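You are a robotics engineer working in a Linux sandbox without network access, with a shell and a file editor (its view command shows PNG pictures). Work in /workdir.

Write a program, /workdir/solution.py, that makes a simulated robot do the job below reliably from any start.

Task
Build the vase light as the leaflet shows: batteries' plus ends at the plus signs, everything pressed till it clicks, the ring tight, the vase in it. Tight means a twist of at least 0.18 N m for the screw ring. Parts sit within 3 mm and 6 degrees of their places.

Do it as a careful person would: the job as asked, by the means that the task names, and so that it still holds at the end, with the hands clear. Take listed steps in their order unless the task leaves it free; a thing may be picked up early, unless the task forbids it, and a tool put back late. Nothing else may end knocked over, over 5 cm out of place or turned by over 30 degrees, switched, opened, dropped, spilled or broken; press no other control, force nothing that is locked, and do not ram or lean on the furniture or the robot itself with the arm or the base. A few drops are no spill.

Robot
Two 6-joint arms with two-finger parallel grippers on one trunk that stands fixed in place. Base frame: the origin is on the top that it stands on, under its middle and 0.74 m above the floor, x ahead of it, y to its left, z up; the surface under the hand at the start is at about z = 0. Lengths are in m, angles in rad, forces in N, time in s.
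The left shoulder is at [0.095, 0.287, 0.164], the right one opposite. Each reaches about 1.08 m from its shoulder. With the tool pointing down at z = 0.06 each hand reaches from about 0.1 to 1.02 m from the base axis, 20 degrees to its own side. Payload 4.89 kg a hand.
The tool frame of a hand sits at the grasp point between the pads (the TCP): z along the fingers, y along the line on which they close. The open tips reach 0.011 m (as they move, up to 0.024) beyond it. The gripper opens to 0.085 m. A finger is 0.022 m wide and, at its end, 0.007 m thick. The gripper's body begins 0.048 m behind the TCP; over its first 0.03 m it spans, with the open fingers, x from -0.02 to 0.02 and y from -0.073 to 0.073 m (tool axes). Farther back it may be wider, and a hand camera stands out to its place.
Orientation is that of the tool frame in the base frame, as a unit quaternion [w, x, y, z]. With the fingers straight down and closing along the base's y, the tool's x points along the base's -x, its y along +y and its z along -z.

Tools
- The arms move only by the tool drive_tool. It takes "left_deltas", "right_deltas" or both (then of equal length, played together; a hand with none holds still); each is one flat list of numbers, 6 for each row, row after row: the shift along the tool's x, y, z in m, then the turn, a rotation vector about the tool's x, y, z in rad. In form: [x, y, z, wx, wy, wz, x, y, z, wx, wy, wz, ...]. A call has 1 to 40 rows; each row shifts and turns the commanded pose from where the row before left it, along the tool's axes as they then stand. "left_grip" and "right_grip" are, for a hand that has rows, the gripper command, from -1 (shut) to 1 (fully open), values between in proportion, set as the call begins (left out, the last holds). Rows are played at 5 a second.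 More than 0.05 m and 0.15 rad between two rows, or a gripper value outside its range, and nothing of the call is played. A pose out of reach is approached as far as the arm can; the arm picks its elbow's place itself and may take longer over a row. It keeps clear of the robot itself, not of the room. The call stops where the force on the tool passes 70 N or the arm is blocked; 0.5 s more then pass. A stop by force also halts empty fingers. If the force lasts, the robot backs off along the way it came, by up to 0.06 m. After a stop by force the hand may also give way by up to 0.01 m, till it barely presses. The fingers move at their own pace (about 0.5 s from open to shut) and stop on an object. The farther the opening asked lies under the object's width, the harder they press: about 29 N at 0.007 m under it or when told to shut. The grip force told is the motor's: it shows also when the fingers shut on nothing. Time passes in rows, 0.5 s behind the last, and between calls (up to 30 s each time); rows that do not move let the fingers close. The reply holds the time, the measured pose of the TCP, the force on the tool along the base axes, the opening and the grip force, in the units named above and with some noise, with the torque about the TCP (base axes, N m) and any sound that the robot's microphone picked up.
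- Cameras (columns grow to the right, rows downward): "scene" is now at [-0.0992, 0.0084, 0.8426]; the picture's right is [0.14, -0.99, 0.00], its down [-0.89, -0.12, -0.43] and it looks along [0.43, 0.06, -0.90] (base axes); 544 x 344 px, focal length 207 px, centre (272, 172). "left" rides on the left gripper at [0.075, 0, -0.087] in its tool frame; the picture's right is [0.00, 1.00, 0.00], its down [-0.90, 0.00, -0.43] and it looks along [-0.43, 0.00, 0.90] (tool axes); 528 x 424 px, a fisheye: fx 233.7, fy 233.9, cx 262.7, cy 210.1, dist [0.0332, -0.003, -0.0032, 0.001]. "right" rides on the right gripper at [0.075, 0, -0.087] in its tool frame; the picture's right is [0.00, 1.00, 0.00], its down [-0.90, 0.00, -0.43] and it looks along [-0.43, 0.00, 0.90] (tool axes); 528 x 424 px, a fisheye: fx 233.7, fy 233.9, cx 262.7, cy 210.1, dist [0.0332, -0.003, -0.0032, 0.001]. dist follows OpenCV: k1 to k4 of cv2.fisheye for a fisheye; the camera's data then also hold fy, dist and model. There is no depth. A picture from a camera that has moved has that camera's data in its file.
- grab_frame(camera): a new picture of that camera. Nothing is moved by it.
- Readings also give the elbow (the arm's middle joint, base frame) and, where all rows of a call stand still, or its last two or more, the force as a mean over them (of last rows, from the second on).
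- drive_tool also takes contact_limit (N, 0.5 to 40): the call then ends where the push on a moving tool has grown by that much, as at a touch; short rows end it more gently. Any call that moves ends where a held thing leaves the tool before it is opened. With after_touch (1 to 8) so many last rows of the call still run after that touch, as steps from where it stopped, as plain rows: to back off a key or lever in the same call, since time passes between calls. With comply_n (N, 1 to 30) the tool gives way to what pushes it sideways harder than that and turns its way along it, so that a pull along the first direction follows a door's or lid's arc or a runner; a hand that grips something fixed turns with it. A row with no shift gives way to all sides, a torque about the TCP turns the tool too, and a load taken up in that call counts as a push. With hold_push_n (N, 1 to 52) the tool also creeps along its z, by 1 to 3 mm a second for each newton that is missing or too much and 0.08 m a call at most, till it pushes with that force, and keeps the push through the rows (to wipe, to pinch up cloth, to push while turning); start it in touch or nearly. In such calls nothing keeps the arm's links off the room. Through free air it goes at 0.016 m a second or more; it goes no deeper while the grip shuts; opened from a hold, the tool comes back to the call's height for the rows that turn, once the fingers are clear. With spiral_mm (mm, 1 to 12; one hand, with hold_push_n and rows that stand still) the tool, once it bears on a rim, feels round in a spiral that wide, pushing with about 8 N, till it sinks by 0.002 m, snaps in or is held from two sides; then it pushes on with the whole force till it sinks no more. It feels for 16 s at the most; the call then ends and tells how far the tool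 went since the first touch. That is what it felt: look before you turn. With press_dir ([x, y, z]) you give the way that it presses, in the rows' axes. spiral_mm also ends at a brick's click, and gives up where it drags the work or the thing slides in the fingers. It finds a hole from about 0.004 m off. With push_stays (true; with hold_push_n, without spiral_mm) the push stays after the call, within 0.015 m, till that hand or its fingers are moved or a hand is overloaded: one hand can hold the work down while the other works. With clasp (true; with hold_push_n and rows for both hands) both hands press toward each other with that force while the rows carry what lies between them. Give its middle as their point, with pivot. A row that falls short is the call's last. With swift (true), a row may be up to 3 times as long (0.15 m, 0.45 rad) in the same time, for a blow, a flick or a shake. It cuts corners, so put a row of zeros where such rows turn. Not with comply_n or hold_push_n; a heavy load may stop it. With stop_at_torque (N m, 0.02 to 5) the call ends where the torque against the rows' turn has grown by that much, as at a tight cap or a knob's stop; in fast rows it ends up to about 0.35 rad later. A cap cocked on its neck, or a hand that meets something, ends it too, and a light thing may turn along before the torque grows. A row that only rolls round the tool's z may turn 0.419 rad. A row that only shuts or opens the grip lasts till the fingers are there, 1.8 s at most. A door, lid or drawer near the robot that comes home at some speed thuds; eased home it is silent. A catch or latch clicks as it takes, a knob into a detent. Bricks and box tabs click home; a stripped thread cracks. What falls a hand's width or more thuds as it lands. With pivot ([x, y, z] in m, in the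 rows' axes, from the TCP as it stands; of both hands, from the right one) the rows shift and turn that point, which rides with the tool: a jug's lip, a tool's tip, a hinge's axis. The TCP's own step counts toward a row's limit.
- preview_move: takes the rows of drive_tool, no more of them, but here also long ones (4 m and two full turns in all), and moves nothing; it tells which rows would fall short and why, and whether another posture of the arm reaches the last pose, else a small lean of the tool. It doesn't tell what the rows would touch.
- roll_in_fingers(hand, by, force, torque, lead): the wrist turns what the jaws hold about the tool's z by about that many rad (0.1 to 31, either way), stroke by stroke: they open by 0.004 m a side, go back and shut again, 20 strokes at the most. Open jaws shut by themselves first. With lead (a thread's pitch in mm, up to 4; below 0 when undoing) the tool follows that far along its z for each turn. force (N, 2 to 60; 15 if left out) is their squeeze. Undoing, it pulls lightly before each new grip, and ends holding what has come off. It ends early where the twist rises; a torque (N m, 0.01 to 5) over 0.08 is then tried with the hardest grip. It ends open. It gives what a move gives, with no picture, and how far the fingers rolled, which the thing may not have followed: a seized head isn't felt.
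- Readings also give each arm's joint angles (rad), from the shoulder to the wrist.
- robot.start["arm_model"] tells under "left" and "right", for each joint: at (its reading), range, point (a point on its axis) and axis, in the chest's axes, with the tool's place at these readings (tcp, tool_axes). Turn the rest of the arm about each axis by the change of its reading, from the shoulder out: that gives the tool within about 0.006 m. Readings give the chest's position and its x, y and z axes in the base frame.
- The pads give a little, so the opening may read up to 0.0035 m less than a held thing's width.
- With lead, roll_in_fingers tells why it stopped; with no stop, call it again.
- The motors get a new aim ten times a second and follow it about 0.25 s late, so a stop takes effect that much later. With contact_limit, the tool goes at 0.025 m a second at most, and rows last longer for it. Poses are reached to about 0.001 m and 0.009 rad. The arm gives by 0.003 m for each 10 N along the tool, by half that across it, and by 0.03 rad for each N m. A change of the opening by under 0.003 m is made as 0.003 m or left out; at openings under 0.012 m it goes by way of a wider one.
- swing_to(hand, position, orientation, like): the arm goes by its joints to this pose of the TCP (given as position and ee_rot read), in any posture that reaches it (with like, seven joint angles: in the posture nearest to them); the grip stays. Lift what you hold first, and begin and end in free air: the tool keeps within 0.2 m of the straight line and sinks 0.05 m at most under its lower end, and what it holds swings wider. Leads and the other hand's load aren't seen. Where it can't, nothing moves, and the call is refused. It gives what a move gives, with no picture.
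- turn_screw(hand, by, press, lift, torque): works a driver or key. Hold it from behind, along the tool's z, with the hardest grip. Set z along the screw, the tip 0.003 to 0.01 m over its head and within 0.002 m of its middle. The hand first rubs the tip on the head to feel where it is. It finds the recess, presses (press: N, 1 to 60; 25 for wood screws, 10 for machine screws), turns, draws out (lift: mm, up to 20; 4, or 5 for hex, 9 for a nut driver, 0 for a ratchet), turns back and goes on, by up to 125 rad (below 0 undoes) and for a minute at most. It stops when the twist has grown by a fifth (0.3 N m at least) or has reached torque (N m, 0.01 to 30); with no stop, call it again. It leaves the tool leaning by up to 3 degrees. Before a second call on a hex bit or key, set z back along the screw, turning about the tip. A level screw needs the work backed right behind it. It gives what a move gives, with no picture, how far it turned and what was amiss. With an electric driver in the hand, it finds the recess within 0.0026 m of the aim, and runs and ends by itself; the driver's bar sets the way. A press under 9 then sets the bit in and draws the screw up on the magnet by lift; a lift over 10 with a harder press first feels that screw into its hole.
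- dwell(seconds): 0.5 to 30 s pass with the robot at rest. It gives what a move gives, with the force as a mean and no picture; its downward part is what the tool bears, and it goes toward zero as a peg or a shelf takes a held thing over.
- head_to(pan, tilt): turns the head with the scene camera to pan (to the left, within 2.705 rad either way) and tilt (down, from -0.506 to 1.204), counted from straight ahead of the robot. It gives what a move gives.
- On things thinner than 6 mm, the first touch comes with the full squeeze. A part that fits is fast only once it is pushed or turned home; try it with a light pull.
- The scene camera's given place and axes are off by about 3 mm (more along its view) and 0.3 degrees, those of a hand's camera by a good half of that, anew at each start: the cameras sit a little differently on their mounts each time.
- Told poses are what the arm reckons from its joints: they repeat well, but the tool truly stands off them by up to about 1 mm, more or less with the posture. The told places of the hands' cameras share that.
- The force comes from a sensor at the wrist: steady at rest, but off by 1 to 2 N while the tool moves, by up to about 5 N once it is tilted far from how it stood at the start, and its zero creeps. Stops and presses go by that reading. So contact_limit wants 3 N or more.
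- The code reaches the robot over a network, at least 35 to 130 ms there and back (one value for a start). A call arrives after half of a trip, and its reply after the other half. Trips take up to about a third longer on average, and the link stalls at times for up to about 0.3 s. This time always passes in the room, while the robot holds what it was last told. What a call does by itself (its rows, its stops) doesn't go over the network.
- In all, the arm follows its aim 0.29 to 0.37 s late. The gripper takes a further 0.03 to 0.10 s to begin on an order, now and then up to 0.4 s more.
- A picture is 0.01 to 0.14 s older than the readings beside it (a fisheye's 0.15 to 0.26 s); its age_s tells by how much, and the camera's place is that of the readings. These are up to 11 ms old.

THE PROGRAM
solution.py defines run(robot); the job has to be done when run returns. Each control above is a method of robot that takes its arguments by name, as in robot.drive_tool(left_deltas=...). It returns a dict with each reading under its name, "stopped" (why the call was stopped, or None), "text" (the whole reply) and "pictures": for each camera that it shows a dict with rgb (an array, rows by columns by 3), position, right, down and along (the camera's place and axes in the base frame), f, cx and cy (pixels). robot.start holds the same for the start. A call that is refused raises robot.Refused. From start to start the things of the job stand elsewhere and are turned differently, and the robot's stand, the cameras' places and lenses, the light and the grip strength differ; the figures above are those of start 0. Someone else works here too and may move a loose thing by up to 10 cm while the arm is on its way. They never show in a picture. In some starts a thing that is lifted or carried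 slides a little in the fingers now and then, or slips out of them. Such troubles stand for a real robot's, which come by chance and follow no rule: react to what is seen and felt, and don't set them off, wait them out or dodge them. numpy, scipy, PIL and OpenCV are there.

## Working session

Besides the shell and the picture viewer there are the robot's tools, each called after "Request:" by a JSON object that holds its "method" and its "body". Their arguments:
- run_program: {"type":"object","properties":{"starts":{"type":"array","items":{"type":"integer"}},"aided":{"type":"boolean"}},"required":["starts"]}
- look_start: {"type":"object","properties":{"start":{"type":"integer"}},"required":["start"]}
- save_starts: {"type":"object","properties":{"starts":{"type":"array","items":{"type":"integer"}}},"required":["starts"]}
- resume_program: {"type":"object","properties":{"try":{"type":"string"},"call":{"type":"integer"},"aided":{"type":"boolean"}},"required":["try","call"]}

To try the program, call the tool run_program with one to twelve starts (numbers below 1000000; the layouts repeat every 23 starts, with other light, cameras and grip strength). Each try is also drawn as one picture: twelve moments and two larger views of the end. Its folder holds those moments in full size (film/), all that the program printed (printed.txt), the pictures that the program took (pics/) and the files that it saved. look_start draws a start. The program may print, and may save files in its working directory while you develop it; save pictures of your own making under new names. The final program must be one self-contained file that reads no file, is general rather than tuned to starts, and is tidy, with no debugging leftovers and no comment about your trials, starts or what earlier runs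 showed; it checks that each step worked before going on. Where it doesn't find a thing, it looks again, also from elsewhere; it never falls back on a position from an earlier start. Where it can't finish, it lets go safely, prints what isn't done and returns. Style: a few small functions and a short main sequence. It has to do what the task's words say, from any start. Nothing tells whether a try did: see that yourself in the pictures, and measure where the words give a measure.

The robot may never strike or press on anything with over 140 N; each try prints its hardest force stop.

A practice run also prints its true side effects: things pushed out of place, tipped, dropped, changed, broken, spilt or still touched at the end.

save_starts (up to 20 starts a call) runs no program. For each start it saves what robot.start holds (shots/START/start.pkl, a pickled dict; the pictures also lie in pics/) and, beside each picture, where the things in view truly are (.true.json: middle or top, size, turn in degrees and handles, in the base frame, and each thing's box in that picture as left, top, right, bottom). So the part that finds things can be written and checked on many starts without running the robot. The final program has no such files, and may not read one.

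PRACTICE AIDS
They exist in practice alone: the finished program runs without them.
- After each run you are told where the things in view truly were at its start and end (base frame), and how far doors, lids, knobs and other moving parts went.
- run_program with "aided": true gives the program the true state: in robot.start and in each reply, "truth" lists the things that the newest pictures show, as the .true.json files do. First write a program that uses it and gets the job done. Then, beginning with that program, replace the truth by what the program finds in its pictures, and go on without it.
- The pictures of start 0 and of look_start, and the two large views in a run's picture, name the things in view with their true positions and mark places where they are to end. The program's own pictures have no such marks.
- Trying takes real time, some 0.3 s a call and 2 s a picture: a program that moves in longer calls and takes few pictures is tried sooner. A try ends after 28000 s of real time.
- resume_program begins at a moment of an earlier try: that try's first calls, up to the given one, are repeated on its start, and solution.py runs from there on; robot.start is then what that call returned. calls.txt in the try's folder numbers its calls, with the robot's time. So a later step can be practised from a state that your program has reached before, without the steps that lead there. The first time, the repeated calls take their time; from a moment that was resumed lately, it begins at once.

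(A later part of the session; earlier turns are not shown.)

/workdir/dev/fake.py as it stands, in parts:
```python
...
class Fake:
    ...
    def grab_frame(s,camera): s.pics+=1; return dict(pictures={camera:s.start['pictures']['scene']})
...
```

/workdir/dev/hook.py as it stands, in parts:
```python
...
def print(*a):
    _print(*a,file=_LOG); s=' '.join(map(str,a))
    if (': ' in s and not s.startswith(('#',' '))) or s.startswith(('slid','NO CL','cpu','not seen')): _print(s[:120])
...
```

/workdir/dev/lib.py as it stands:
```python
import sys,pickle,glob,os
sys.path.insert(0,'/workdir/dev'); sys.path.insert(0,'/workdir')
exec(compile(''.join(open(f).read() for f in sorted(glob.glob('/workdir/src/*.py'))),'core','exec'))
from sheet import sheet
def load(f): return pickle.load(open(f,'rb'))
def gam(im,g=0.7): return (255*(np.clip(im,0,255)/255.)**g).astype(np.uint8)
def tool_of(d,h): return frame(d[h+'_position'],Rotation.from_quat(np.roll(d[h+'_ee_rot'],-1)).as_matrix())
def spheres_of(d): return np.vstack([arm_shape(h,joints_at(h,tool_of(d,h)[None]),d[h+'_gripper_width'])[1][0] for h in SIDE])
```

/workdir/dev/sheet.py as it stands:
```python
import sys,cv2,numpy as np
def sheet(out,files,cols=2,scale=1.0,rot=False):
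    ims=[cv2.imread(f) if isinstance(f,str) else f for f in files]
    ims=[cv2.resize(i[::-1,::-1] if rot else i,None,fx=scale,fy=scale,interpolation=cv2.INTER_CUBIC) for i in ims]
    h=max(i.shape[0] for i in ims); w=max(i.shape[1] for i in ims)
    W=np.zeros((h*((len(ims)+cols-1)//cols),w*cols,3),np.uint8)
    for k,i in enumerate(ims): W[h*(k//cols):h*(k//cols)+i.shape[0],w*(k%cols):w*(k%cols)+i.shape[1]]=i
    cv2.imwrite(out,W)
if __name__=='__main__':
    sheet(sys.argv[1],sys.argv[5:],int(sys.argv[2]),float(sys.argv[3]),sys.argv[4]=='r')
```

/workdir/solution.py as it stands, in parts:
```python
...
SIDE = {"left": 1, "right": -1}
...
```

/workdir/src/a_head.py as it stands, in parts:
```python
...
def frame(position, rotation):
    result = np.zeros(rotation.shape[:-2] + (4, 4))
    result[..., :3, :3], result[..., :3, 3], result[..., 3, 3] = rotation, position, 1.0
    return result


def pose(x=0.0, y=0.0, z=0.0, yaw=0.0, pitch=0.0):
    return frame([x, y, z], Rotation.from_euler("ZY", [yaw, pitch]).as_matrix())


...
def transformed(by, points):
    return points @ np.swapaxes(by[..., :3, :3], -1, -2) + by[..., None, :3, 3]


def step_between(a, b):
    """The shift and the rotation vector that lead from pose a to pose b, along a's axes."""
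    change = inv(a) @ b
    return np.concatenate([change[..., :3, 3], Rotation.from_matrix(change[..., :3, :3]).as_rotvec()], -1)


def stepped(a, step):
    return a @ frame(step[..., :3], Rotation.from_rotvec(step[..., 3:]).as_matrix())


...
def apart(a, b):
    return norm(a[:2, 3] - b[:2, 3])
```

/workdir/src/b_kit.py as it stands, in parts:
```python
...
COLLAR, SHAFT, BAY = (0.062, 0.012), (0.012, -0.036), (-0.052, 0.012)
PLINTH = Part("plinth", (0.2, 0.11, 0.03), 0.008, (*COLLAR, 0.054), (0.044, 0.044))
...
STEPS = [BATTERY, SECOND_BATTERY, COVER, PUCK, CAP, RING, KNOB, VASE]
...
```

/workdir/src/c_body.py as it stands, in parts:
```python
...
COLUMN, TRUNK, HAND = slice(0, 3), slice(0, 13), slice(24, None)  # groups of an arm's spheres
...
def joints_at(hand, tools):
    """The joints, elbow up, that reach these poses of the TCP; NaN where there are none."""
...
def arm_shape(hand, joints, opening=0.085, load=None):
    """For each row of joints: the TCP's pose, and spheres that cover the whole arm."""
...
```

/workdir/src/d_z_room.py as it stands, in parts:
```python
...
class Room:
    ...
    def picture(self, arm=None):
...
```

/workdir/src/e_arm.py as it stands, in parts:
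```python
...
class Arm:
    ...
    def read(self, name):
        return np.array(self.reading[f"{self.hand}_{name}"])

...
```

View /tmp/a.png

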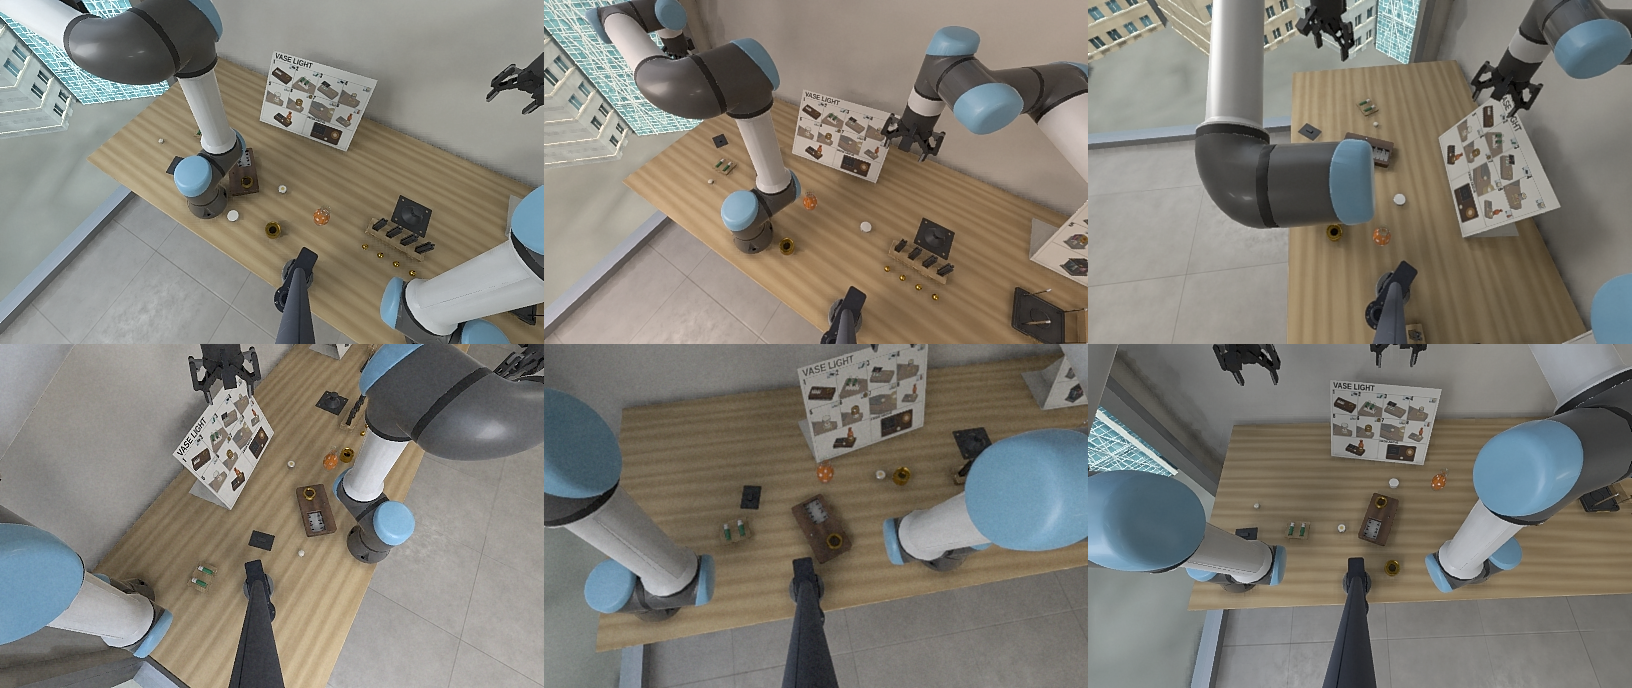

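```bash
cd /workdir && cp -r src src_v1 && cat > src/d_see.py <<'EOF'

# ---------------------------------------------------------------------------- how things look

def slab(length, width, corner, *heights, at=(0, 0)):
    """Points round a rectangle with rounded corners, at each of the heights."""
    angles = (np.arange(48) + 0.5) * np.pi / 24
    ways = np.c_[np.cos(angles), np.sin(angles)]
    outline = corner * ways + np.sign(ways) * [length / 2 - corner, width / 2 - corner] + at
    return np.vstack([np.insert(outline, 2, z, axis=1) for z in heights])


def lathe(*profile, at=(0, 0)):
    """Points on a round body, given by pairs of radius and height."""
    return np.vstack([slab(2 * radius, 2 * radius, radius, z, at=at) for radius, z in profile])


def rod(start, end):
    return transformed(pose(z=0.007, pitch=np.pi / 2), lathe((0.007, start), (0.007, end)))


# Each shape is a list of convex solids, with their colours where those are known.
SHAPES = {
    "plinth": [("walnut", slab(0.2, 0.11, 0.008, 0.0, 0.0295)),
               (None, slab(0.0792, 0.0542, 0, 0.0296, at=(-0.0509, 0.0129))),
               ("brass", lathe((0.0224, 0.0295), (0.0224, 0.0415), at=COLLAR)),
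               (None, lathe((0.018, 0.0416), at=COLLAR))],
    "battery": [("green", rod(-0.025, 0.009)), ("white", rod(0.009, 0.025))],
    "cover": [("slate", slab(0.086, 0.061, 0.004, 0.002, 0.005)), (None, slab(0.03, 0.014, 0.001, 0.005, 0.019))],
    "puck": [("white", lathe((0.016, 0.0), (0.016, 0.023))), ("yellow", lathe((0.007, 0.0231)))],
    "cap": [("white", lathe((0.0205, 0.0), (0.0205, 0.015)))],
    "ring": [("brass", lathe((0.028, 0.0), (0.028, 0.032))), (None, lathe((0.015, 0.02)))],
    "knob": [("cream", lathe((0.011, 0.0), (0.0105, 0.012), (0.008, 0.015), (0.003, 0.017)))],
    "vase": [("orange", lathe((0.019, 0.008), (0.026, 0.025), (0.028, 0.04), (0.026, 0.055), (0.018, 0.075)))],
}


# ---------------------------------------------------------------------------- pictures

CELL = 0.005
TABLE_GRID = np.stack(np.meshgrid(np.arange(-0.5, 1.1, CELL), np.arange(-1.0, 1.3, CELL), [0.0], indexing="ij"), -1)[:, :, 0]
BALL = lathe(*[(np.cos(angle), np.sin(angle)) for angle in np.linspace(-1.4, 1.4, 9)])[::3]


def blurred(image, sigma):
    return cv2.GaussianBlur(image.astype(np.float32), (0, 0), sigma)


class Picture:
    """One picture, with the camera's pose and a mask of the pixels that show none of the screens."""

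    def __init__(self, shot, screens, mount=None):
        self.shot = shot
        self.camera = frame(shot["position"], Rotation.from_matrix(np.array([shot[k] for k in ("right", "down", "along")]).T).as_matrix())
        if mount is not None:
            self.camera = stepped(self.camera, mount)
        self.rgb = blurred(shot["rgb"], 0.7)
        rows, columns = np.indices(self.rgb.shape[:2])
        self.open = np.float32(np.hypot(columns - shot["cx"], rows - shot["cy"]) < (255 if "dist" in shot else np.inf))
        for points in screens:
            self.hide(self.open, points)
        red, green, blue = np.log(blurred(shot["rgb"], 1.0) + 4).transpose(2, 0, 1)
        self.colour = np.dstack([(red + green) / 2, red - green, green - blue])
        self.wood = self.find_wood()

    def pixels(self, points):
        x, y, z = np.moveaxis(transformed(inv(self.camera), points), -1, 0)
        shot = self.shot
        if "dist" in shot:
            angle = np.minimum(np.arctan2(np.hypot(x, y), z), 1.7)
            scale = angle * np.polyval([*shot["dist"][::-1], 1], angle ** 2) / (np.hypot(x, y) + 1e-12)
        else:
            scale = 1 / np.maximum(z, 0.01)
        return np.stack([shot["cx"] + shot["f"] * x * scale, shot["cy"] + shot.get("fy", shot["f"]) * y * scale], -1)

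    def sample(self, image, points):
        """The image's values where these points (rows by columns by 3) appear; 0 outside of it."""
        return cv2.remap(image, self.pixels(points).astype(np.float32), None, cv2.INTER_LINEAR)

    def outline(self, points, count=64):
        """Evenly spaced points on a convex solid that make its outline in this picture."""
        sights = points - self.camera[:3, 3]
        middle = (sights / norm(sights, axis=1)[:, None]).mean(0)
        flat = sights @ np.linalg.svd(middle[None])[2][1:].T / np.maximum(sights @ middle, 1e-4)[:, None]
        hull = cv2.convexHull(np.float32(flat), returnPoints=False)[:, 0]
        hull = np.append(hull, hull[0])
        along = np.append(0, np.cumsum(norm(np.diff(flat[hull], axis=0), axis=1)))
        return np.stack([np.interp(np.arange(count) / count * along[-1], along, axis) for axis in points[hull].T], -1)

    def hide(self, mask, points):
        if (transformed(inv(self.camera), points)[:, 2] > 0).any():
            cv2.fillPoly(mask, [np.int32(np.round(self.pixels(self.outline(points)).clip(-5000, 5000)))], 0)

    def find_wood(self):
        """Turns self.colour into differences from the bare table nearby; gives the table's mask."""
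        between_arms = self.sample(self.colour * self.open[..., None], TABLE_GRID[110:200, 100:380]).reshape(-1, 3)
        warm = between_arms[(between_arms[:, 1] > 0.03) & (between_arms[:, 2] > 0.15)]
        typical = np.median(warm[warm[:, 0] > np.percentile(warm[:, 0], 70) - 0.4], axis=0)
        local = typical
        for spread in ([0.6, 0.1, 0.13], [0.35, 0.08, 0.11]):
            wood = (norm((self.colour - local) / spread, axis=2) < 1) * self.open
            small = cv2.resize(np.dstack([self.colour, self.open]) * wood[..., None], None, fx=0.125, fy=0.125, interpolation=cv2.INTER_AREA)
            small = blurred(small, 2.5) + 0.05 * blurred(small, 8) + 1e-4 * np.append(typical, 1)
            local = cv2.resize(small[..., :3] / small[..., 3:], wood.shape[::-1]).astype(np.float32)
        self.colour -= local
        return np.float32(norm(self.colour / spread, axis=2) < 1) * self.open

    def match_edges(self, solids, reach):
        """Visible points on the solids' outlines, the edges found within reach of them, and the edges' normals."""
        free, found = self.open.copy(), []
        offsets = np.arange(-reach, reach + 0.1, 0.25)
        for points in sorted(solids, key=lambda points: (-round(points[:, 2].max(), 4), norm(points.mean(0) - self.camera[:3, 3]))):
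            ring = self.outline(points)
            at = self.pixels(ring)
            normals = (np.roll(at, 1, 0) - np.roll(at, -1, 0))[:, ::-1] * [1, -1]
            normals /= norm(normals, axis=1)[:, None]
            across = (at[:, None] + offsets[:, None] * normals[:, None]).T[::-1]
            profile = np.stack([map_coordinates(self.rgb[..., c], across, order=3, prefilter=False) for c in range(3)], -1)
            steep = norm(np.gradient(profile, axis=0), axis=2)
            best = np.argmax(steep * np.exp(-0.5 * (offsets[:, None] / reach) ** 2), 0)
            visible = map_coordinates(free, across, order=0).all(0)
            found.append(np.c_[ring, at + offsets[best, None] * normals, normals, steep.max(0) * (best % (len(offsets) - 1) > 0)][visible])
            self.hide(free, points)
        return np.vstack(found)


def find_table(picture):
    """The pose of the table's far left corner; x points away from the robot, y to the left."""
    wood = np.uint8(picture.sample(picture.wood, TABLE_GRID) > 0.5)
    wood = cv2.morphologyEx(cv2.medianBlur(wood, 3), cv2.MORPH_OPEN, np.ones((9, 9), np.uint8))
    _, labels, stats, _ = cv2.connectedComponentsWithStats(wood)
    points = TABLE_GRID[(stats[labels, cv2.CC_STAT_AREA] > 800) & (wood > 0)][::5, :2]
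    yaws = np.radians(np.arange(-70, 70, 0.5))
    yaw = yaws[np.argmin([np.ptp(points @ [np.cos(yaw), np.sin(yaw)]) for yaw in yaws])]
    return pose(yaw=yaw) @ pose(*(points @ pose(yaw=yaw)[:2, :2]).max(0))
EOF
cat > dev/data.py <<'EOF'
from lib import *
np.set_printoptions(precision=2,suppress=True,linewidth=170)
INDEX=load('/workdir/dev/index.pkl')
PARTS={p.name:p for p in STEPS+[PLINTH]}
def true_pose(t):
    k=t['name'].split()[-1]; yaw=np.radians(t['yaw'])+(np.pi/2 if k=='battery' else 0)
    return pose(*t['centre'][:2],t['centre'][2]-0.007 if k=='battery' else max(0,t['foot_top_z'][0]),yaw)
def truths(d,kind): return [true_pose(t) for t in d['truth'] if t['name'].split()[-1]==kind and 'holder' not in t['name']]
def finger_screens(tool,width):
    return [transformed(tool,slab(0.025,0.15,0,-0.05,0.024,at=(0,s*(width/2+0.0745)))) for s in (-1,1)]+[transformed(tool,slab(0.06,0.2,0,-0.06,-0.045))]
def screens_of(d):
    out=[]
    for h,a in d['arms'].items():
        T=tool_of(d['pose'],h); S=arm_shape(h,joints_at(h,T[None]),a['opening'],PARTS.get(a['load']))[1][0]
        if h==d['camera']: S=S[:HAND.start]; out+=finger_screens(T,d['pose'][h+'_gripper_width'])
        out+=[s[:3]+BALL*(s[3]+.004) for s in S]
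    return out
def pic_of(d,mount=None): return Picture(d['pic'],screens_of(d),mount)
def crop(P,solids,size=70,scale=3,extra=None):
    c=P.pixels(np.vstack(solids)).mean(0); o=c-size/2
    M=np.array([[scale,0,-o[0]*scale],[0,scale,-o[1]*scale]])
    im=cv2.warpAffine(gam(P.shot['rgb'],.75)[:,:,::-1],M,(int(size*scale),)*2,flags=cv2.INTER_CUBIC)
    if extra!='plain':
      for r in P.match_edges(solids,2):
        q=(P.pixels(r[None,:3])[0]-o)*scale; cv2.circle(im,tuple(np.int32(q.round())),1,(0,0,255) if r[7]>1 else (255,0,255),-1)
    return im
EOF
cat > /tmp/t.py <<'EOF'
import sys; sys.path.insert(0,'/workdir/dev')
from data import *
ims=[]
for p in ['first battery','battery cover','lamp puck','diffuser cap','screw ring','dimmer knob','vase']:
    part=PARTS[p]
    r=[r for r in INDEX if r['who']=='home_in' and r['load']==p and r['run']=='019_start126'][-1]
    d=load(r['f']); P=pic_of(d); T=tool_of(d['pose'],d['camera'])@d['arms'][d['camera']]['held']
    size={'knob':60,'puck':80,'cap':100,'battery':110,'cover':170,'ring':140,'vase':180}[part.kind]
    ims.append(crop(P,[transformed(T,s) for _,s in SHAPES[part.kind]],size,380/size,'plain'))
im=gam(P.shot['rgb'])[:,:,::-1]*(.4+.6*P.open[...,None]); ims.append(cv2.resize(np.uint8(im),(380,305)))
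sheet('/tmp/a.png',ims,4)
EOF
python3 /tmp/t.py
```

```text
(no output)
```

View /tmp/a.png

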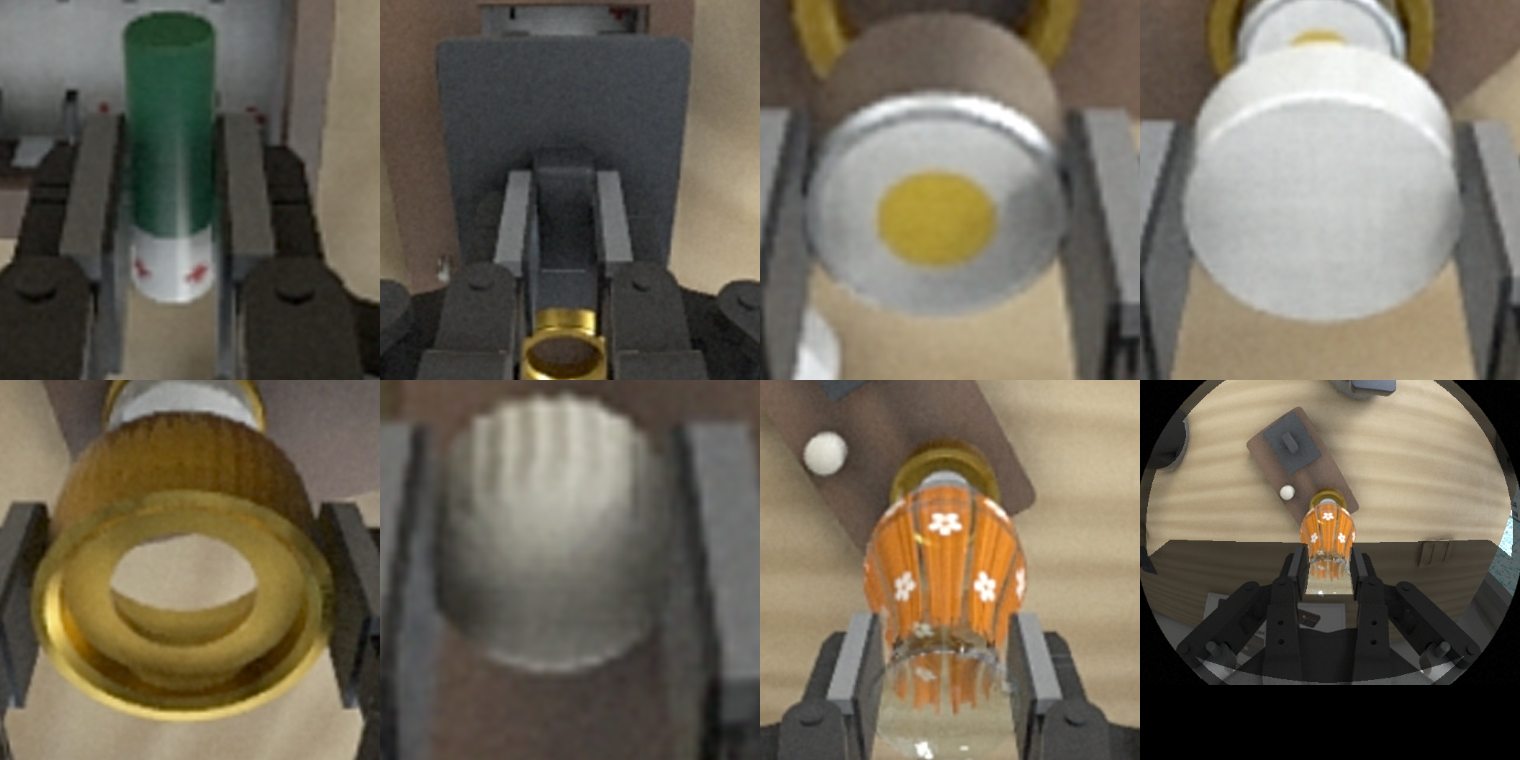

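```bash
cd /workdir && python3 - <<'EOF'
s=open('src/d_see.py').read()
s=s.replace('''def find_table(picture):''','''def fit_outline(pictures, solids, place, give, mount_give=0.0, reaches=(6, 3, 2)):
    """Moves the solids' pose, and the camera in its mount, by about give till the outlines lie on the edges.

    Gives that pose, the camera's step and the share of the outlines that has found its edge.
    """
    scale = np.r_[give, mount_give * np.ones(6)]
    free = scale > 0
    cameras = [picture.camera for picture in pictures]

    def arrange(values):
        step = np.zeros(12)
        step[free] = values * scale[free]
        for picture, camera in zip(pictures, cameras):
            picture.camera = stepped(camera, step[6:])
        return stepped(place, step[:6]), step[6:]

    def misses(values):
        change = arrange(values)[0] @ inv(matched_at)
        return np.concatenate([((picture.pixels(transformed(change, match[:, :3])) - match[:, 3:5]) * match[:, 5:7]).sum(1)
                               for picture, match in zip(pictures, matches)])

    values = np.zeros(free.sum())
    for reach in reaches:
        matched_at = arrange(values)[0]
        matches = [picture.match_edges([transformed(matched_at, points) for points in solids], reach) for picture in pictures]
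        is_edge = np.concatenate(matches)[:, 7] > 0.6
        values = least_squares(lambda v: np.r_[misses(v)[is_edge], 0.3 * v], values, loss="cauchy", f_scale=reach / 4, xtol=1e-3).x
    return *arrange(values), (is_edge & (abs(misses(values)) < 1)).sum() / max(len(is_edge), 20)


def find_table(picture):''')
s=s.replace('''"puck": [("white", lathe((0.016, 0.0), (0.016, 0.023))),''','''"puck": [("white", lathe((0.016, 0.022))),''')
open('src/d_see.py','w').write(s)
s=open('dev/data.py').read()
s=s.replace("slab(0.06,0.2,0,-0.06,-0.045)","slab(0.044,0.2,0,-0.06,-0.047)")
open('dev/data.py','w').write(s)
EOF
cat > dev/cal.py <<'EOF'
from data import *
import itertools,time
M={}
S=[s for _,s in SHAPES['plinth']]
for run,rs in itertools.groupby([r for r in INDEX if r['who']=='calibrate'],key=lambda r:(r['run'],r['camera'])):
    rs=list(rs); D=[load(r['f']) for r in rs]; T=[truths(d,'plinth') for d in D]
    if not all(T) or apart(T[0][0],T[-1][0])>.002: print(run,'moved'); continue
    fit=[PARTS[n] for n in D[0]['fitted']]
    solids=S+[transformed(pose(*p.seat),s) for p in fit if p.kind!='battery' for _,s in SHAPES[p.kind]]
    P=[pic_of(d) for d in D]; t=time.time()
    pl,m,sup=fit_outline(P,solids,T[0][0],[.005,.005,.0007,0,0,.05],np.array([.002,.002,.004,.004,.004,.004]),(8,4,2,2))
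    print(run,len(rs),len(fit),'err',step_between(T[0][0],pl)*1000,'mount',m*1000,'sup %.2f'%sup,'%.1fs'%(time.time()-t)); M[run]=m
pickle.dump(M,open('/workdir/dev/mounts.pkl','wb'))
EOF
python3 dev/cal.py
```

```text
('012_start3', 'left') 3 0 err [ 0.05 -1.3   0.1   0.    0.    8.21] mount [-1.07 -1.39  0.42 -3.53  4.92  1.65] sup 0.91 0.1s
('012_start5', 'left') 3 0 err [ 0.17 -0.79  0.12  0.    0.    1.17] mount [ 0.1  -1.84  1.79 -3.03 -0.85 -0.47] sup 0.87 0.1s
('012_start8', 'left') 3 0 err [ 0.24 -0.19 -0.07  0.    0.   -8.66] mount [-1.4  -0.08 -1.85 -7.06  4.41  1.46] sup 0.94 0.1s
('012_start8', 'right') 3 6 err [-1.84  0.12 -0.03  0.    0.    4.94] mount [ 2.32 -0.5  -0.69 -0.26 -0.74 -0.75] sup 0.84 0.2s
('016_start1', 'left') 3 0 err [ 0.22 -0.47 -0.12  0.    0.    8.8 ] mount [ 0.84  2.11 -2.37 -0.37  3.1   1.05] sup 0.79 0.1s
('016_start1', 'right') 3 7 err [ 0.13 -0.95 -0.1   0.    0.    6.01] mount [ 0.4   3.23  1.48 -0.17 -0.11 -0.13] sup 0.80 0.2s
('016_start12', 'left') 3 0 err [ 0.83 -0.88  0.06  0.    0.    1.21] mount [-0.55 -1.15 -0.35 -5.27  2.13  1.18] sup 0.84 0.1s
('016_start12', 'right') 3 0 err [-0.48  0.2   0.03  0.    0.    0.2 ] mount [-0.   -1.64 -2.01 -4.11 -1.24 -0.4 ] sup 0.85 0.1s
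('016_start3', 'left') 3 0 err [-0.1  -1.23  0.07  0.    0.    9.83] mount [-1.69 -1.21  0.46 -2.91  7.56  2.01] sup 0.91 0.1s
('016_start4', 'right') 3 0 err [-0.77 -0.7   0.13  0.    0.   -3.18] mount [-0.52 -1.69  1.23  0.1   3.71  2.  ] sup 0.84 0.1s
('016_start4', 'left') 3 2 err [ 0.24  0.09  0.01  0.    0.   -6.33] mount [-0.57 -1.9  -2.7  -8.11  3.54  1.8 ] sup 0.83 0.1s
('016_start5', 'left') 3 0 err [ 0.12 -0.69  0.09  0.    0.   -1.72] mount [-1.02 -2.52  1.38 -6.62  2.95  2.57] sup 0.85 0.1s
('016_start6', 'right') 3 0 err [0.43 0.33 0.04 0.   0.   5.35] mount [ 1.4  -1.73 -1.73 -2.5   1.48  1.75] sup 0.87 0.1s
('016_start6', 'left') 3 0 err [ 0.91 -0.99  0.06  0.    0.    5.08] mount [ 0.62 -0.82  0.66 -1.97  1.08  0.44] sup 0.85 0.1s
('019_start101', 'left') 3 0 err [-0.64 -0.2  -0.    0.    0.   -1.09] mount [ 1.11  0.4  -0.7  -1.15  2.24  0.74] sup 0.90 0.1s
('019_start101', 'right') 3 3 err [-0.04 -0.9  -0.14  0.    0.    3.11] mount [ 2.27  2.4  -1.84 -3.9   2.5  -3.54] sup 0.92 0.1s
('019_start104', 'left') 3 0 err [ 0.05 -0.51  0.02  0.    0.    6.33] mount [-1.39 -1.26 -1.64 -0.97 -0.7   0.02] sup 0.84 0.1s
('019_start121', 'right') 3 0 err [ 0.69 -0.05 -0.09  0.    0.   13.74] mount [-0.54  0.24 -3.34 -9.61  4.49 -4.2 ] sup 0.88 0.1s
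('019_start121', 'left') 3 0 err [ 1.16 -0.97 -0.04  0.    0.   15.18] mount [ 1.7   2.01  1.1  -2.81  0.83  0.29] sup 0.82 0.1s
('019_start126', 'right') 3 0 err [-0.27  0.5   0.01  0.    0.   -7.07] mount [ 1.91 -0.14 -0.78 -5.42  3.56  1.48] sup 0.82 0.1s
('019_start126', 'left') 3 2 err [ 0.3  -0.51 -0.07  0.    0.    1.38] mount [ 0.44 -0.09 -2.64 -2.41  4.37  1.52] sup 0.86 0.1s
('019_start143', 'left') 3 0 err [-0.46  0.08 -0.05  0.    0.    1.48] mount [-0.43  0.07  0.13 -4.69  5.54  1.98] sup 0.82 0.1s
('019_start143', 'right') 3 3 err [ 0.31 -0.49  0.07  0.    0.    1.36] mount [ 0.52 -0.35  3.09 -1.38 -2.7  -1.19] sup 0.81 0.1s
('019_start155', 'left') 3 0 err [-0.05 -0.26 -0.03  0.    0.   -4.7 ] mount [-0.3   1.53  2.05 -1.86  1.05  2.92] sup 0.83 0.1s
('019_start155', 'right') 3 5 err [ 0.67  0.77  0.03  0.    0.   -7.95] mount [-0.97 -0.55  5.92 -4.89 -0.94 10.4 ] sup 0.81 0.2s
('019_start165', 'right') 3 0 err [-1.12 -1.03 -0.04  0.    0.   -3.98] mount [ 0.02  0.91 -0.14 -1.2   2.94  1.33] sup 0.85 0.1s
('019_start165', 'left') 3 2 err [ 0.39 -0.51 -0.01  0.    0.    8.49] mount [ 0.78  0.64  0.32 -7.09 -0.65 -0.69] sup 0.84 0.1s
('019_start205', 'left') 3 0 err [ 0.28 -0.5  -0.09  0.    0.   -2.9 ] mount [ 0.15  1.48 -0.87 -2.38  1.18  0.52] sup 0.85 0.1s
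('019_start48', 'right') 3 0 err [0.92 0.34 0.08 0.   0.   3.18] mount [-2.38 -1.51  0.19 -3.72  2.7   1.4 ] sup 0.91 0.1s
('019_start76', 'left') 3 0 err [ 0.07 -0.28 -0.17  0.    0.    9.22] mount [  0.1    1.67  -2.98  -2.09   5.24 -11.65] sup 0.85 0.1s
```

```bash
cd /workdir && cat > /tmp/t.py <<'EOF'
import sys; sys.path.insert(0,'/workdir/dev')
from data import *
ims=[]
for run in ['019_start126','019_start165','019_start101']:
    r=[r for r in INDEX if r['who']=='calibrate' and r['run']==run][1]
    d=load(r['f']); P=pic_of(d); T=tool_of(d['pose'],d['camera']); print(d['pose'][d['camera']+'_gripper_width'], (inv(T)@P.camera)[:3,3]*1000, P.shot['cx'],P.shot['cy'],P.shot['f'],P.shot['fy'])
    for s in (-1,1)[:2 if run.endswith('126') else 1]:
        S=[transformed(T,slab(.022,.007,0,-.027,.0107,at=(0,s*.046)))]
        im=crop(P,S,100,4.5,'plain'); c=P.pixels(S[0]).mean(0)-50
        for q in P.pixels(S[0]): cv2.circle(im,tuple(np.int32(((q-c)*4.5).round())),2,(0,0,255),-1)
        ims.append(im)
sheet('/tmp/a.png',ims,4)
EOF
python3 /tmp/t.py
```

```text
0.0853 [ 74.5    0.34 -86.77] 262.7 210.1 233.7 233.9
0.0851 [ 74.67   0.35 -86.74] 262.7 210.1 233.7 233.9
0.0853 [ 75.38   0.02 -86.48] 262.7 210.1 233.7 233.9
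```

View /tmp/a.png

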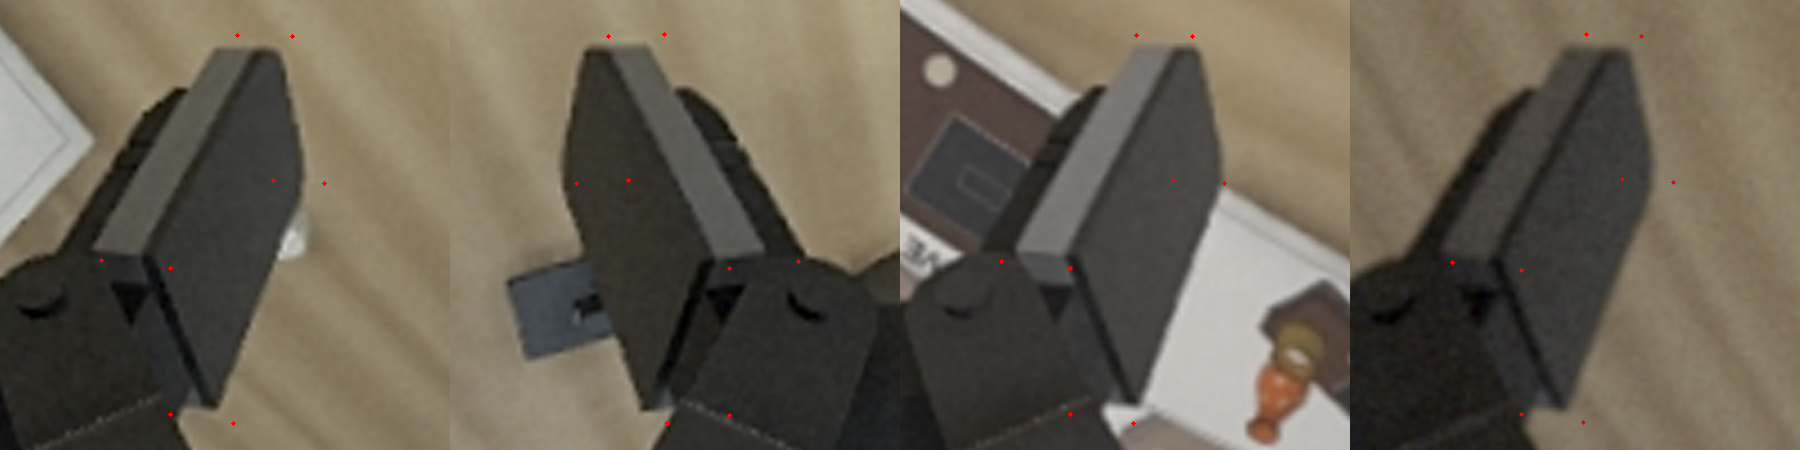

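```bash
cd /workdir && python3 - <<'EOF'
import sys; sys.path.insert(0,'dev')
from lib import *
d=load('runs/005_start0/pl0.pkl'); print(d.keys(), {k:v for k,v in d['pic'].items() if k!='rgb'})
for k in range(0,60,7):
    d=load(f'shots/{k}/start.pkl')
    for h in SIDE:
        s=d['pictures'][h]; C=frame(s['position'],np.array([s[k] for k in ('right','down','along')]).T); X=inv(tool_of(d,h))@C
        print(k,h,(X[:3,3]*1000).round(2),X[:3,2].round(4),s['f'],s['fy'],s['cx'],s['cy'],s['dist'],d['pictures']['scene']['f'])
EOF
git -C /workdir status >/dev/null 2>&1; cat > /tmp/p.py <<'EOF'
def run(robot):
    r=robot.grab_frame(camera='left'); print({k:v for k,v in r.items() if k not in('pictures',)})
EOF
cp /tmp/p.py solution.py
```

```text
dict_keys(['pic', 'truth', 'pose']) {'position': array([0.1756, 0.0006, 0.1796]), 'right': array([-0.0056,  1.    , -0.0034]), 'down': array([1.    , 0.0056, 0.007 ]), 'along': array([ 0.007 , -0.0034, -1.    ]), 'f': 233.7, 'cx': 262.7, 'cy': 210.1, 'fy': 233.9, 'dist': array([ 0.0332, -0.003 , -0.0032,  0.001 ]), 'model': 'fisheye', 'age_s': 0.217}
0 left [ 74.9  -0.6 -86.5] [-4.306e-01 -3.000e-04  9.026e-01] 233.7 233.9 262.7 210.1 [ 0.0332 -0.003  -0.0032  0.001 ] 207.1
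0 right [ 74.8    0.15 -86.7 ] [-4.312e-01 -3.000e-04  9.023e-01] 233.7 233.9 262.7 210.1 [ 0.0332 -0.003  -0.0032  0.001 ] 207.1
7 left [ 75.63   0.27 -86.25] [-4.297e-01 -2.000e-04  9.030e-01] 233.7 233.9 262.7 210.1 [ 0.0332 -0.003  -0.0032  0.001 ] 211.7
7 right [ 75.4  -0.6 -86.5] [-4.306e-01  8.000e-04  9.025e-01] 233.7 233.9 262.7 210.1 [ 0.0332 -0.003  -0.0032  0.001 ] 211.7
14 left [ 75.   -0.6 -86.2] [-4.321e-01  9.000e-04  9.019e-01] 233.7 233.9 262.7 210.1 [ 0.0332 -0.003  -0.0032  0.001 ] 202.7
14 right [ 74.43   0.55 -86.85] [-4.302e-01 -5.000e-04  9.028e-01] 233.7 233.9 262.7 210.1 [ 0.0332 -0.003  -0.0032  0.001 ] 202.7
21 left [ 74.9    0.53 -86.4 ] [-4.301e-01  4.000e-04  9.028e-01] 233.7 233.9 262.7 210.1 [ 0.0332 -0.003  -0.0032  0.001 ] 267.5
21 right [ 75.4   0.  -86.9] [-4.306e-01 -1.000e-04  9.025e-01] 233.7 233.9 262.7 210.1 [ 0.0332 -0.003  -0.0032  0.001 ] 267.5
28 left [ 75.2  -0.6 -86.4] [-4.305e-01 -2.000e-04  9.027e-01] 233.7 233.9 262.7 210.1 [ 0.0332 -0.003  -0.0032  0.001 ] 267.7
28 right [ 7.50e+01  7.00e-02 -8.65e+01] [-4.308e-01 -6.000e-04  9.024e-01] 233.7 233.9 262.7 210.1 [ 0.0332 -0.003  -0.0032  0.001 ] 267.7
35 left [ 74.9  -0.3 -86.4] [-4.291e-01 -6.000e-04  9.033e-01] 233.7 233.9 262.7 210.1 [ 0.0332 -0.003  -0.0032  0.001 ] 274.1
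35 right [ 74.7    0.72 -87.  ] [-4.282e-01 -7.000e-04  9.037e-01] 233.7 233.9 262.7 210.1 [ 0.0332 -0.003  -0.0032  0.001 ] 274.1
42 left [ 74.7   0.4 -86.3] [-4.306e-01 -8.000e-04  9.025e-01] 233.7 233.9 262.7 210.1 [ 0.0332 -0.003  -0.0032  0.001 ] 233.2
42 right [ 7.523e+01 -5.000e-02 -8.685e+01] [-0.4304 -0.0014  0.9027] 233.7 233.9 262.7 210.1 [ 0.0332 -0.003  -0.0032  0.001 ] 233.2
49 left [ 7.443e+01 -5.000e-02 -8.615e+01] [-4.292e-01 -3.000e-04  9.032e-01] 233.7 233.9 262.7 210.1 [ 0.0332 -0.003  -0.0032  0.001 ] 227.5
49 right [ 75.3   0.8 -86.7] [-4.300e-01 -4.000e-04  9.028e-01] 233.7 233.9 262.7 210.1 [ 0.0332 -0.003  -0.0032  0.001 ] 227.5
56 left [ 74.73   0.   -86.75] [-0.4295  0.0026  0.903 ] 233.7 233.9 262.7 210.1 [ 0.0332 -0.003  -0.0032  0.001 ] 215.9
56 right [ 75.3   0.1 -86.9] [-0.431   0.0021  0.9023] 233.7 233.9 262.7 210.1 [ 0.0332 -0.003  -0.0032  0.001 ] 215.9
```

Request:
{"method": "run_program", "body": {"starts": [0]}}

```text
start 0: the program ran to its end; ended at 0 s after 1 calls; force stops 0; side effects: none; picture: runs/020_start0/film.png
truly, at the start (base frame, m): walnut plinth middle [0.187, 0.051, 0.021], turned 93.0 degrees; diffuser cap middle [0.28, -0.123, 0.008], turned -128.0 degrees; orange bud vase middle [0.368, -0.207, 0.058], turned -107.0 degrees; battery middle [0.446, 0.343, 0.015], turned -104.0 degrees; battery middle [0.436, 0.301, 0.015], turned -104.0 degrees; battery cover middle [0.319, 0.299, 0.01], turned 30.0 degrees; lamp puck middle [0.416, -0.083, 0.012], turned 98.0 degrees; screw ring middle [0.186, -0.12, 0.016], turned -94.0 degrees; dimmer knob middle [0.123, 0.259, 0.009], turned -167.0 degrees; leaflet middle [0.608, -0.11, 0.133], turned -94.0 degrees; cell holder middle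 [0.441, 0.323, 0.006], turned -104.0 degrees
truly, at the end (base frame, m): walnut plinth middle [0.187, 0.051, 0.021], turned 93.0 degrees; diffuser cap middle [0.28, -0.123, 0.008], turned -128.0 degrees; orange bud vase middle [0.368, -0.207, 0.058], turned -107.0 degrees; battery middle [0.446, 0.343, 0.015], turned -104.0 degrees; battery middle [0.436, 0.301, 0.015], turned -104.0 degrees; battery cover middle [0.319, 0.299, 0.01], turned 30.0 degrees; lamp puck middle [0.416, -0.083, 0.012], turned 98.0 degrees; screw ring middle [0.186, -0.12, 0.016], turned -94.0 degrees; dimmer knob middle [0.123, 0.259, 0.009], turned -167.0 degrees; leaflet middle [0.608, -0.11, 0.133], turned -94.0 degrees; cell holder middle [0.441, 0.323, 0.006], turned -104.0 degrees
{'stopped': None, 'text': 'taken', 'taken': ''}
```

```bash
cd /workdir && cat > /tmp/t.py <<'EOF'
import sys; sys.path.insert(0,'/workdir/dev')
from data import *
for run in ['019_start126','019_start165','019_start101','016_start3','012_start3']:
  for h in SIDE:
    X=[]
    for r in INDEX:
        if r['run']==run and r['camera']==h:
            d=load(r['f']); s=d['pic']; C=frame(s['position'],np.array([s[k] for k in ('right','down','along')]).T); X.append((inv(tool_of(d['pose'],h))@C)[:3,3]*1000)
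    if X: print(run,h,len(X),np.mean(X,0),np.std(X,0))
print(np.array(X if X else [0])[:10])
EOF
python3 /tmp/t.py
```

```text
019_start126 left 36 [ 74.9   -0.3  -86.51] [0.31 0.31 0.15]
019_start126 right 16 [ 74.86   0.   -86.87] [0.23 0.36 0.14]
019_start165 left 21 [ 74.95  -0.29 -86.5 ] [0.37 0.37 0.2 ]
019_start165 right 31 [ 74.86  -0.01 -86.77] [0.24 0.35 0.14]
019_start101 left 48 [ 75.14   0.13 -86.3 ] [0.39 0.48 0.15]
019_start101 right 8 [ 74.89  -0.1  -86.53] [0.33 0.29 0.13]
016_start3 left 53 [ 75.12   0.13 -86.58] [0.32 0.32 0.16]
016_start3 right 1 [ 75.4   -0.15 -86.9 ] [0. 0. 0.]
012_start3 left 39 [ 75.05  -0.24 -86.59] [0.28 0.29 0.16]
012_start3 right 1 [ 75.04  -0.46 -87.36] [0. 0. 0.]
[[ 75.04  -0.46 -87.36]]
```

```bash
cd /workdir && python3 - <<'EOF'
s=open('src/d_see.py').read()
s=s.replace('''    def __init__(self, shot, screens, mount=None):
        self.shot = shot
        self.camera = frame(shot["position"], Rotation.from_matrix(np.array([shot[k] for k in ("right", "down", "along")]).T).as_matrix())
        if mount is not None:
            self.camera = stepped(self.camera, mount)
''','''    def __init__(self, shot, camera, screens):
        self.shot, self.camera = shot, camera
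''')
s=s.replace('''class Picture:''','''def told_camera(shot):
    return frame(shot["position"], Rotation.from_matrix(np.array([shot[k] for k in ("right", "down", "along")]).T).as_matrix())


class Picture:''')
s=s.replace('''shot.get("fy", shot["f"]) * y * scale], -1)''','''shot.get("fy", shot["f"]) * y * scale], -1) - 0.5''')
open('src/d_see.py','w').write(s)
s=open('dev/data.py').read()
s=s.replace("def pic_of(d,mount=None): return Picture(d['pic'],screens_of(d),mount)",'''NOMINAL=frame([.075,0,-.0866],Rotation.from_matrix(np.array([[0,1,0],[-.9026,0,-.4305],[-.4305,0,.9026]]).T).as_matrix())
def pic_of(d,mount=None): return Picture(d['pic'],told_camera(d['pic']) if d['camera']=='scene' else tool_of(d['pose'],d['camera'])@(NOMINAL if mount is None else mount),screens_of(d))''')
open('dev/data.py','w').write(s)
s=open('dev/cal.py').read()
s=s.replace("print(run,len(rs)","0 and print(run,len(rs)")+"print(np.mean(list(M.values()),0)*1000,np.std(list(M.values()),0)*1000)\n"
open('dev/cal.py','w').write(s)
EOF
python3 dev/cal.py; cat > dev/pads.py <<'EOF'
from data import *
Picture.find_wood=lambda s:None
def pads(g): return [slab(2*g[0],g[1],0.0006,g[2],g[3],at=(0,s*(g[4]+g[1]/2))) for s in(-1,1)]
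g=np.array([.011,.007,-.027,.0095,.0428])
Ps=[Picture(load(f'shots/{k}/start.pkl')['pictures'][h],NOMINAL,[]) for k in range(60) for h in SIDE]
MG=np.array([.002,.002,.002,.003,.003,.003])
for it in range(5):
    R=[]
    for P in Ps:
        P.camera=NOMINAL; R.append(fit_outline([P],pads(g),pose(),np.zeros(6),MG,(10,5,2,2))[1:])
    m=np.array([r[0] for r in R]); sup=np.array([r[1] for r in R]); print('mean',m.mean(0)*1000,'sd',m.std(0)*1000,'sup',np.percentile(sup,[0,5,25,50,90]))
    # shift out the mean, then refit the shape
    good=[P for P,s in zip(Ps,sup) if s>np.percentile(sup,20)][:60]
    E=[P.match_edges(pads(g),3) for P in good]; E=[e[e[:,7]>1] for e in E]
    for P,r in zip(Ps,R): P.camera=stepped(NOMINAL,r[0]-m.mean(0))
    def res(x):
        out=[]
        for P,e in zip(good,E):
            p=e[:,:3].copy(); p[:,0]*=x[0]/g[0]; p[:,1]=np.sign(p[:,1])*(x[4]+(abs(p[:,1])-g[4])*x[1]/g[1]); p[:,2]=x[2]+(p[:,2]-g[2])*(x[3]-x[2])/(g[3]-g[2])
            out.append(((P.pixels(p)-e[:,3:5])*e[:,5:7]).sum(1))
        return np.concatenate(out)
    r=least_squares(res,g,loss='cauchy',f_scale=.5,x_scale=.001); g=r.x; print(g*1000,np.median(abs(r.fun)))
ims=[]
for i in np.argsort(sup)[[0,1,2,60]]:
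    P=Ps[i]; P.camera=stepped(NOMINAL,m[i]); ims.append(crop(P,pads(g),260,2.5)[150:500]); print(i,sup[i],m[i]*1000)
sheet('/tmp/a.png',ims,2)
EOF
python3 dev/pads.py
```

```text
[ 0.02  0.   -0.11 -0.06  0.22  0.36] [1.31 1.53 1.93 2.53 2.89 2.19]
mean [ 0.26  1.43 -2.88  6.78 -1.55  0.6 ] sd [ 1.49  2.94  2.13 23.82  8.94  5.17] sup [0.53 0.73 0.8  0.83 0.88]
[ 10.28   7.96 -23.71  10.21  42.11] 0.22670106246833044
mean [-0.21  1.1  -0.45 10.81  1.45 -1.16] sd [ 1.73  3.58  1.95 31.64  9.49  9.2 ] sup [0.53 0.73 0.85 0.88 0.92]
[  9.96   8.39 -23.18   9.92  41.95] 0.19481689499567786
mean [-0.03  0.37 -0.15  4.14  0.28 -0.43] sd [ 1.21  2.66  2.06 22.78  3.66  6.07] sup [0.62 0.84 0.88 0.91 0.94]
[  9.9    8.45 -23.17   9.81  41.91] 0.18840148584657598
mean [-0.01  0.55 -0.18  5.02  0.24 -0.19] sd [ 1.2   3.15  2.05 27.93  3.9   6.43] sup [0.6  0.83 0.88 0.91 0.94]
[  9.88   8.48 -23.1    9.83  41.91] 0.19596730721247888
mean [-0.03  0.77 -0.22  7.05  0.34 -0.34] sd [ 1.22  3.7   2.04 32.89  4.06  6.62] sup [0.6  0.72 0.88 0.91 0.94]
[  9.86   8.51 -23.04   9.85  41.93] 0.18072371869994647
19 0.6015625 [ -0.88  18.23  -0.96 167.76  -1.2   -1.43]
20 0.609375 [ -1.61  20.54  -4.29 180.51  -8.36   0.03]
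46 0.625 [ -1.74  12.65  -1.83 108.67  -2.13 -17.84]
76 0.90625 [-1.74 -1.33 -2.38 -0.13  0.21  0.64]
```

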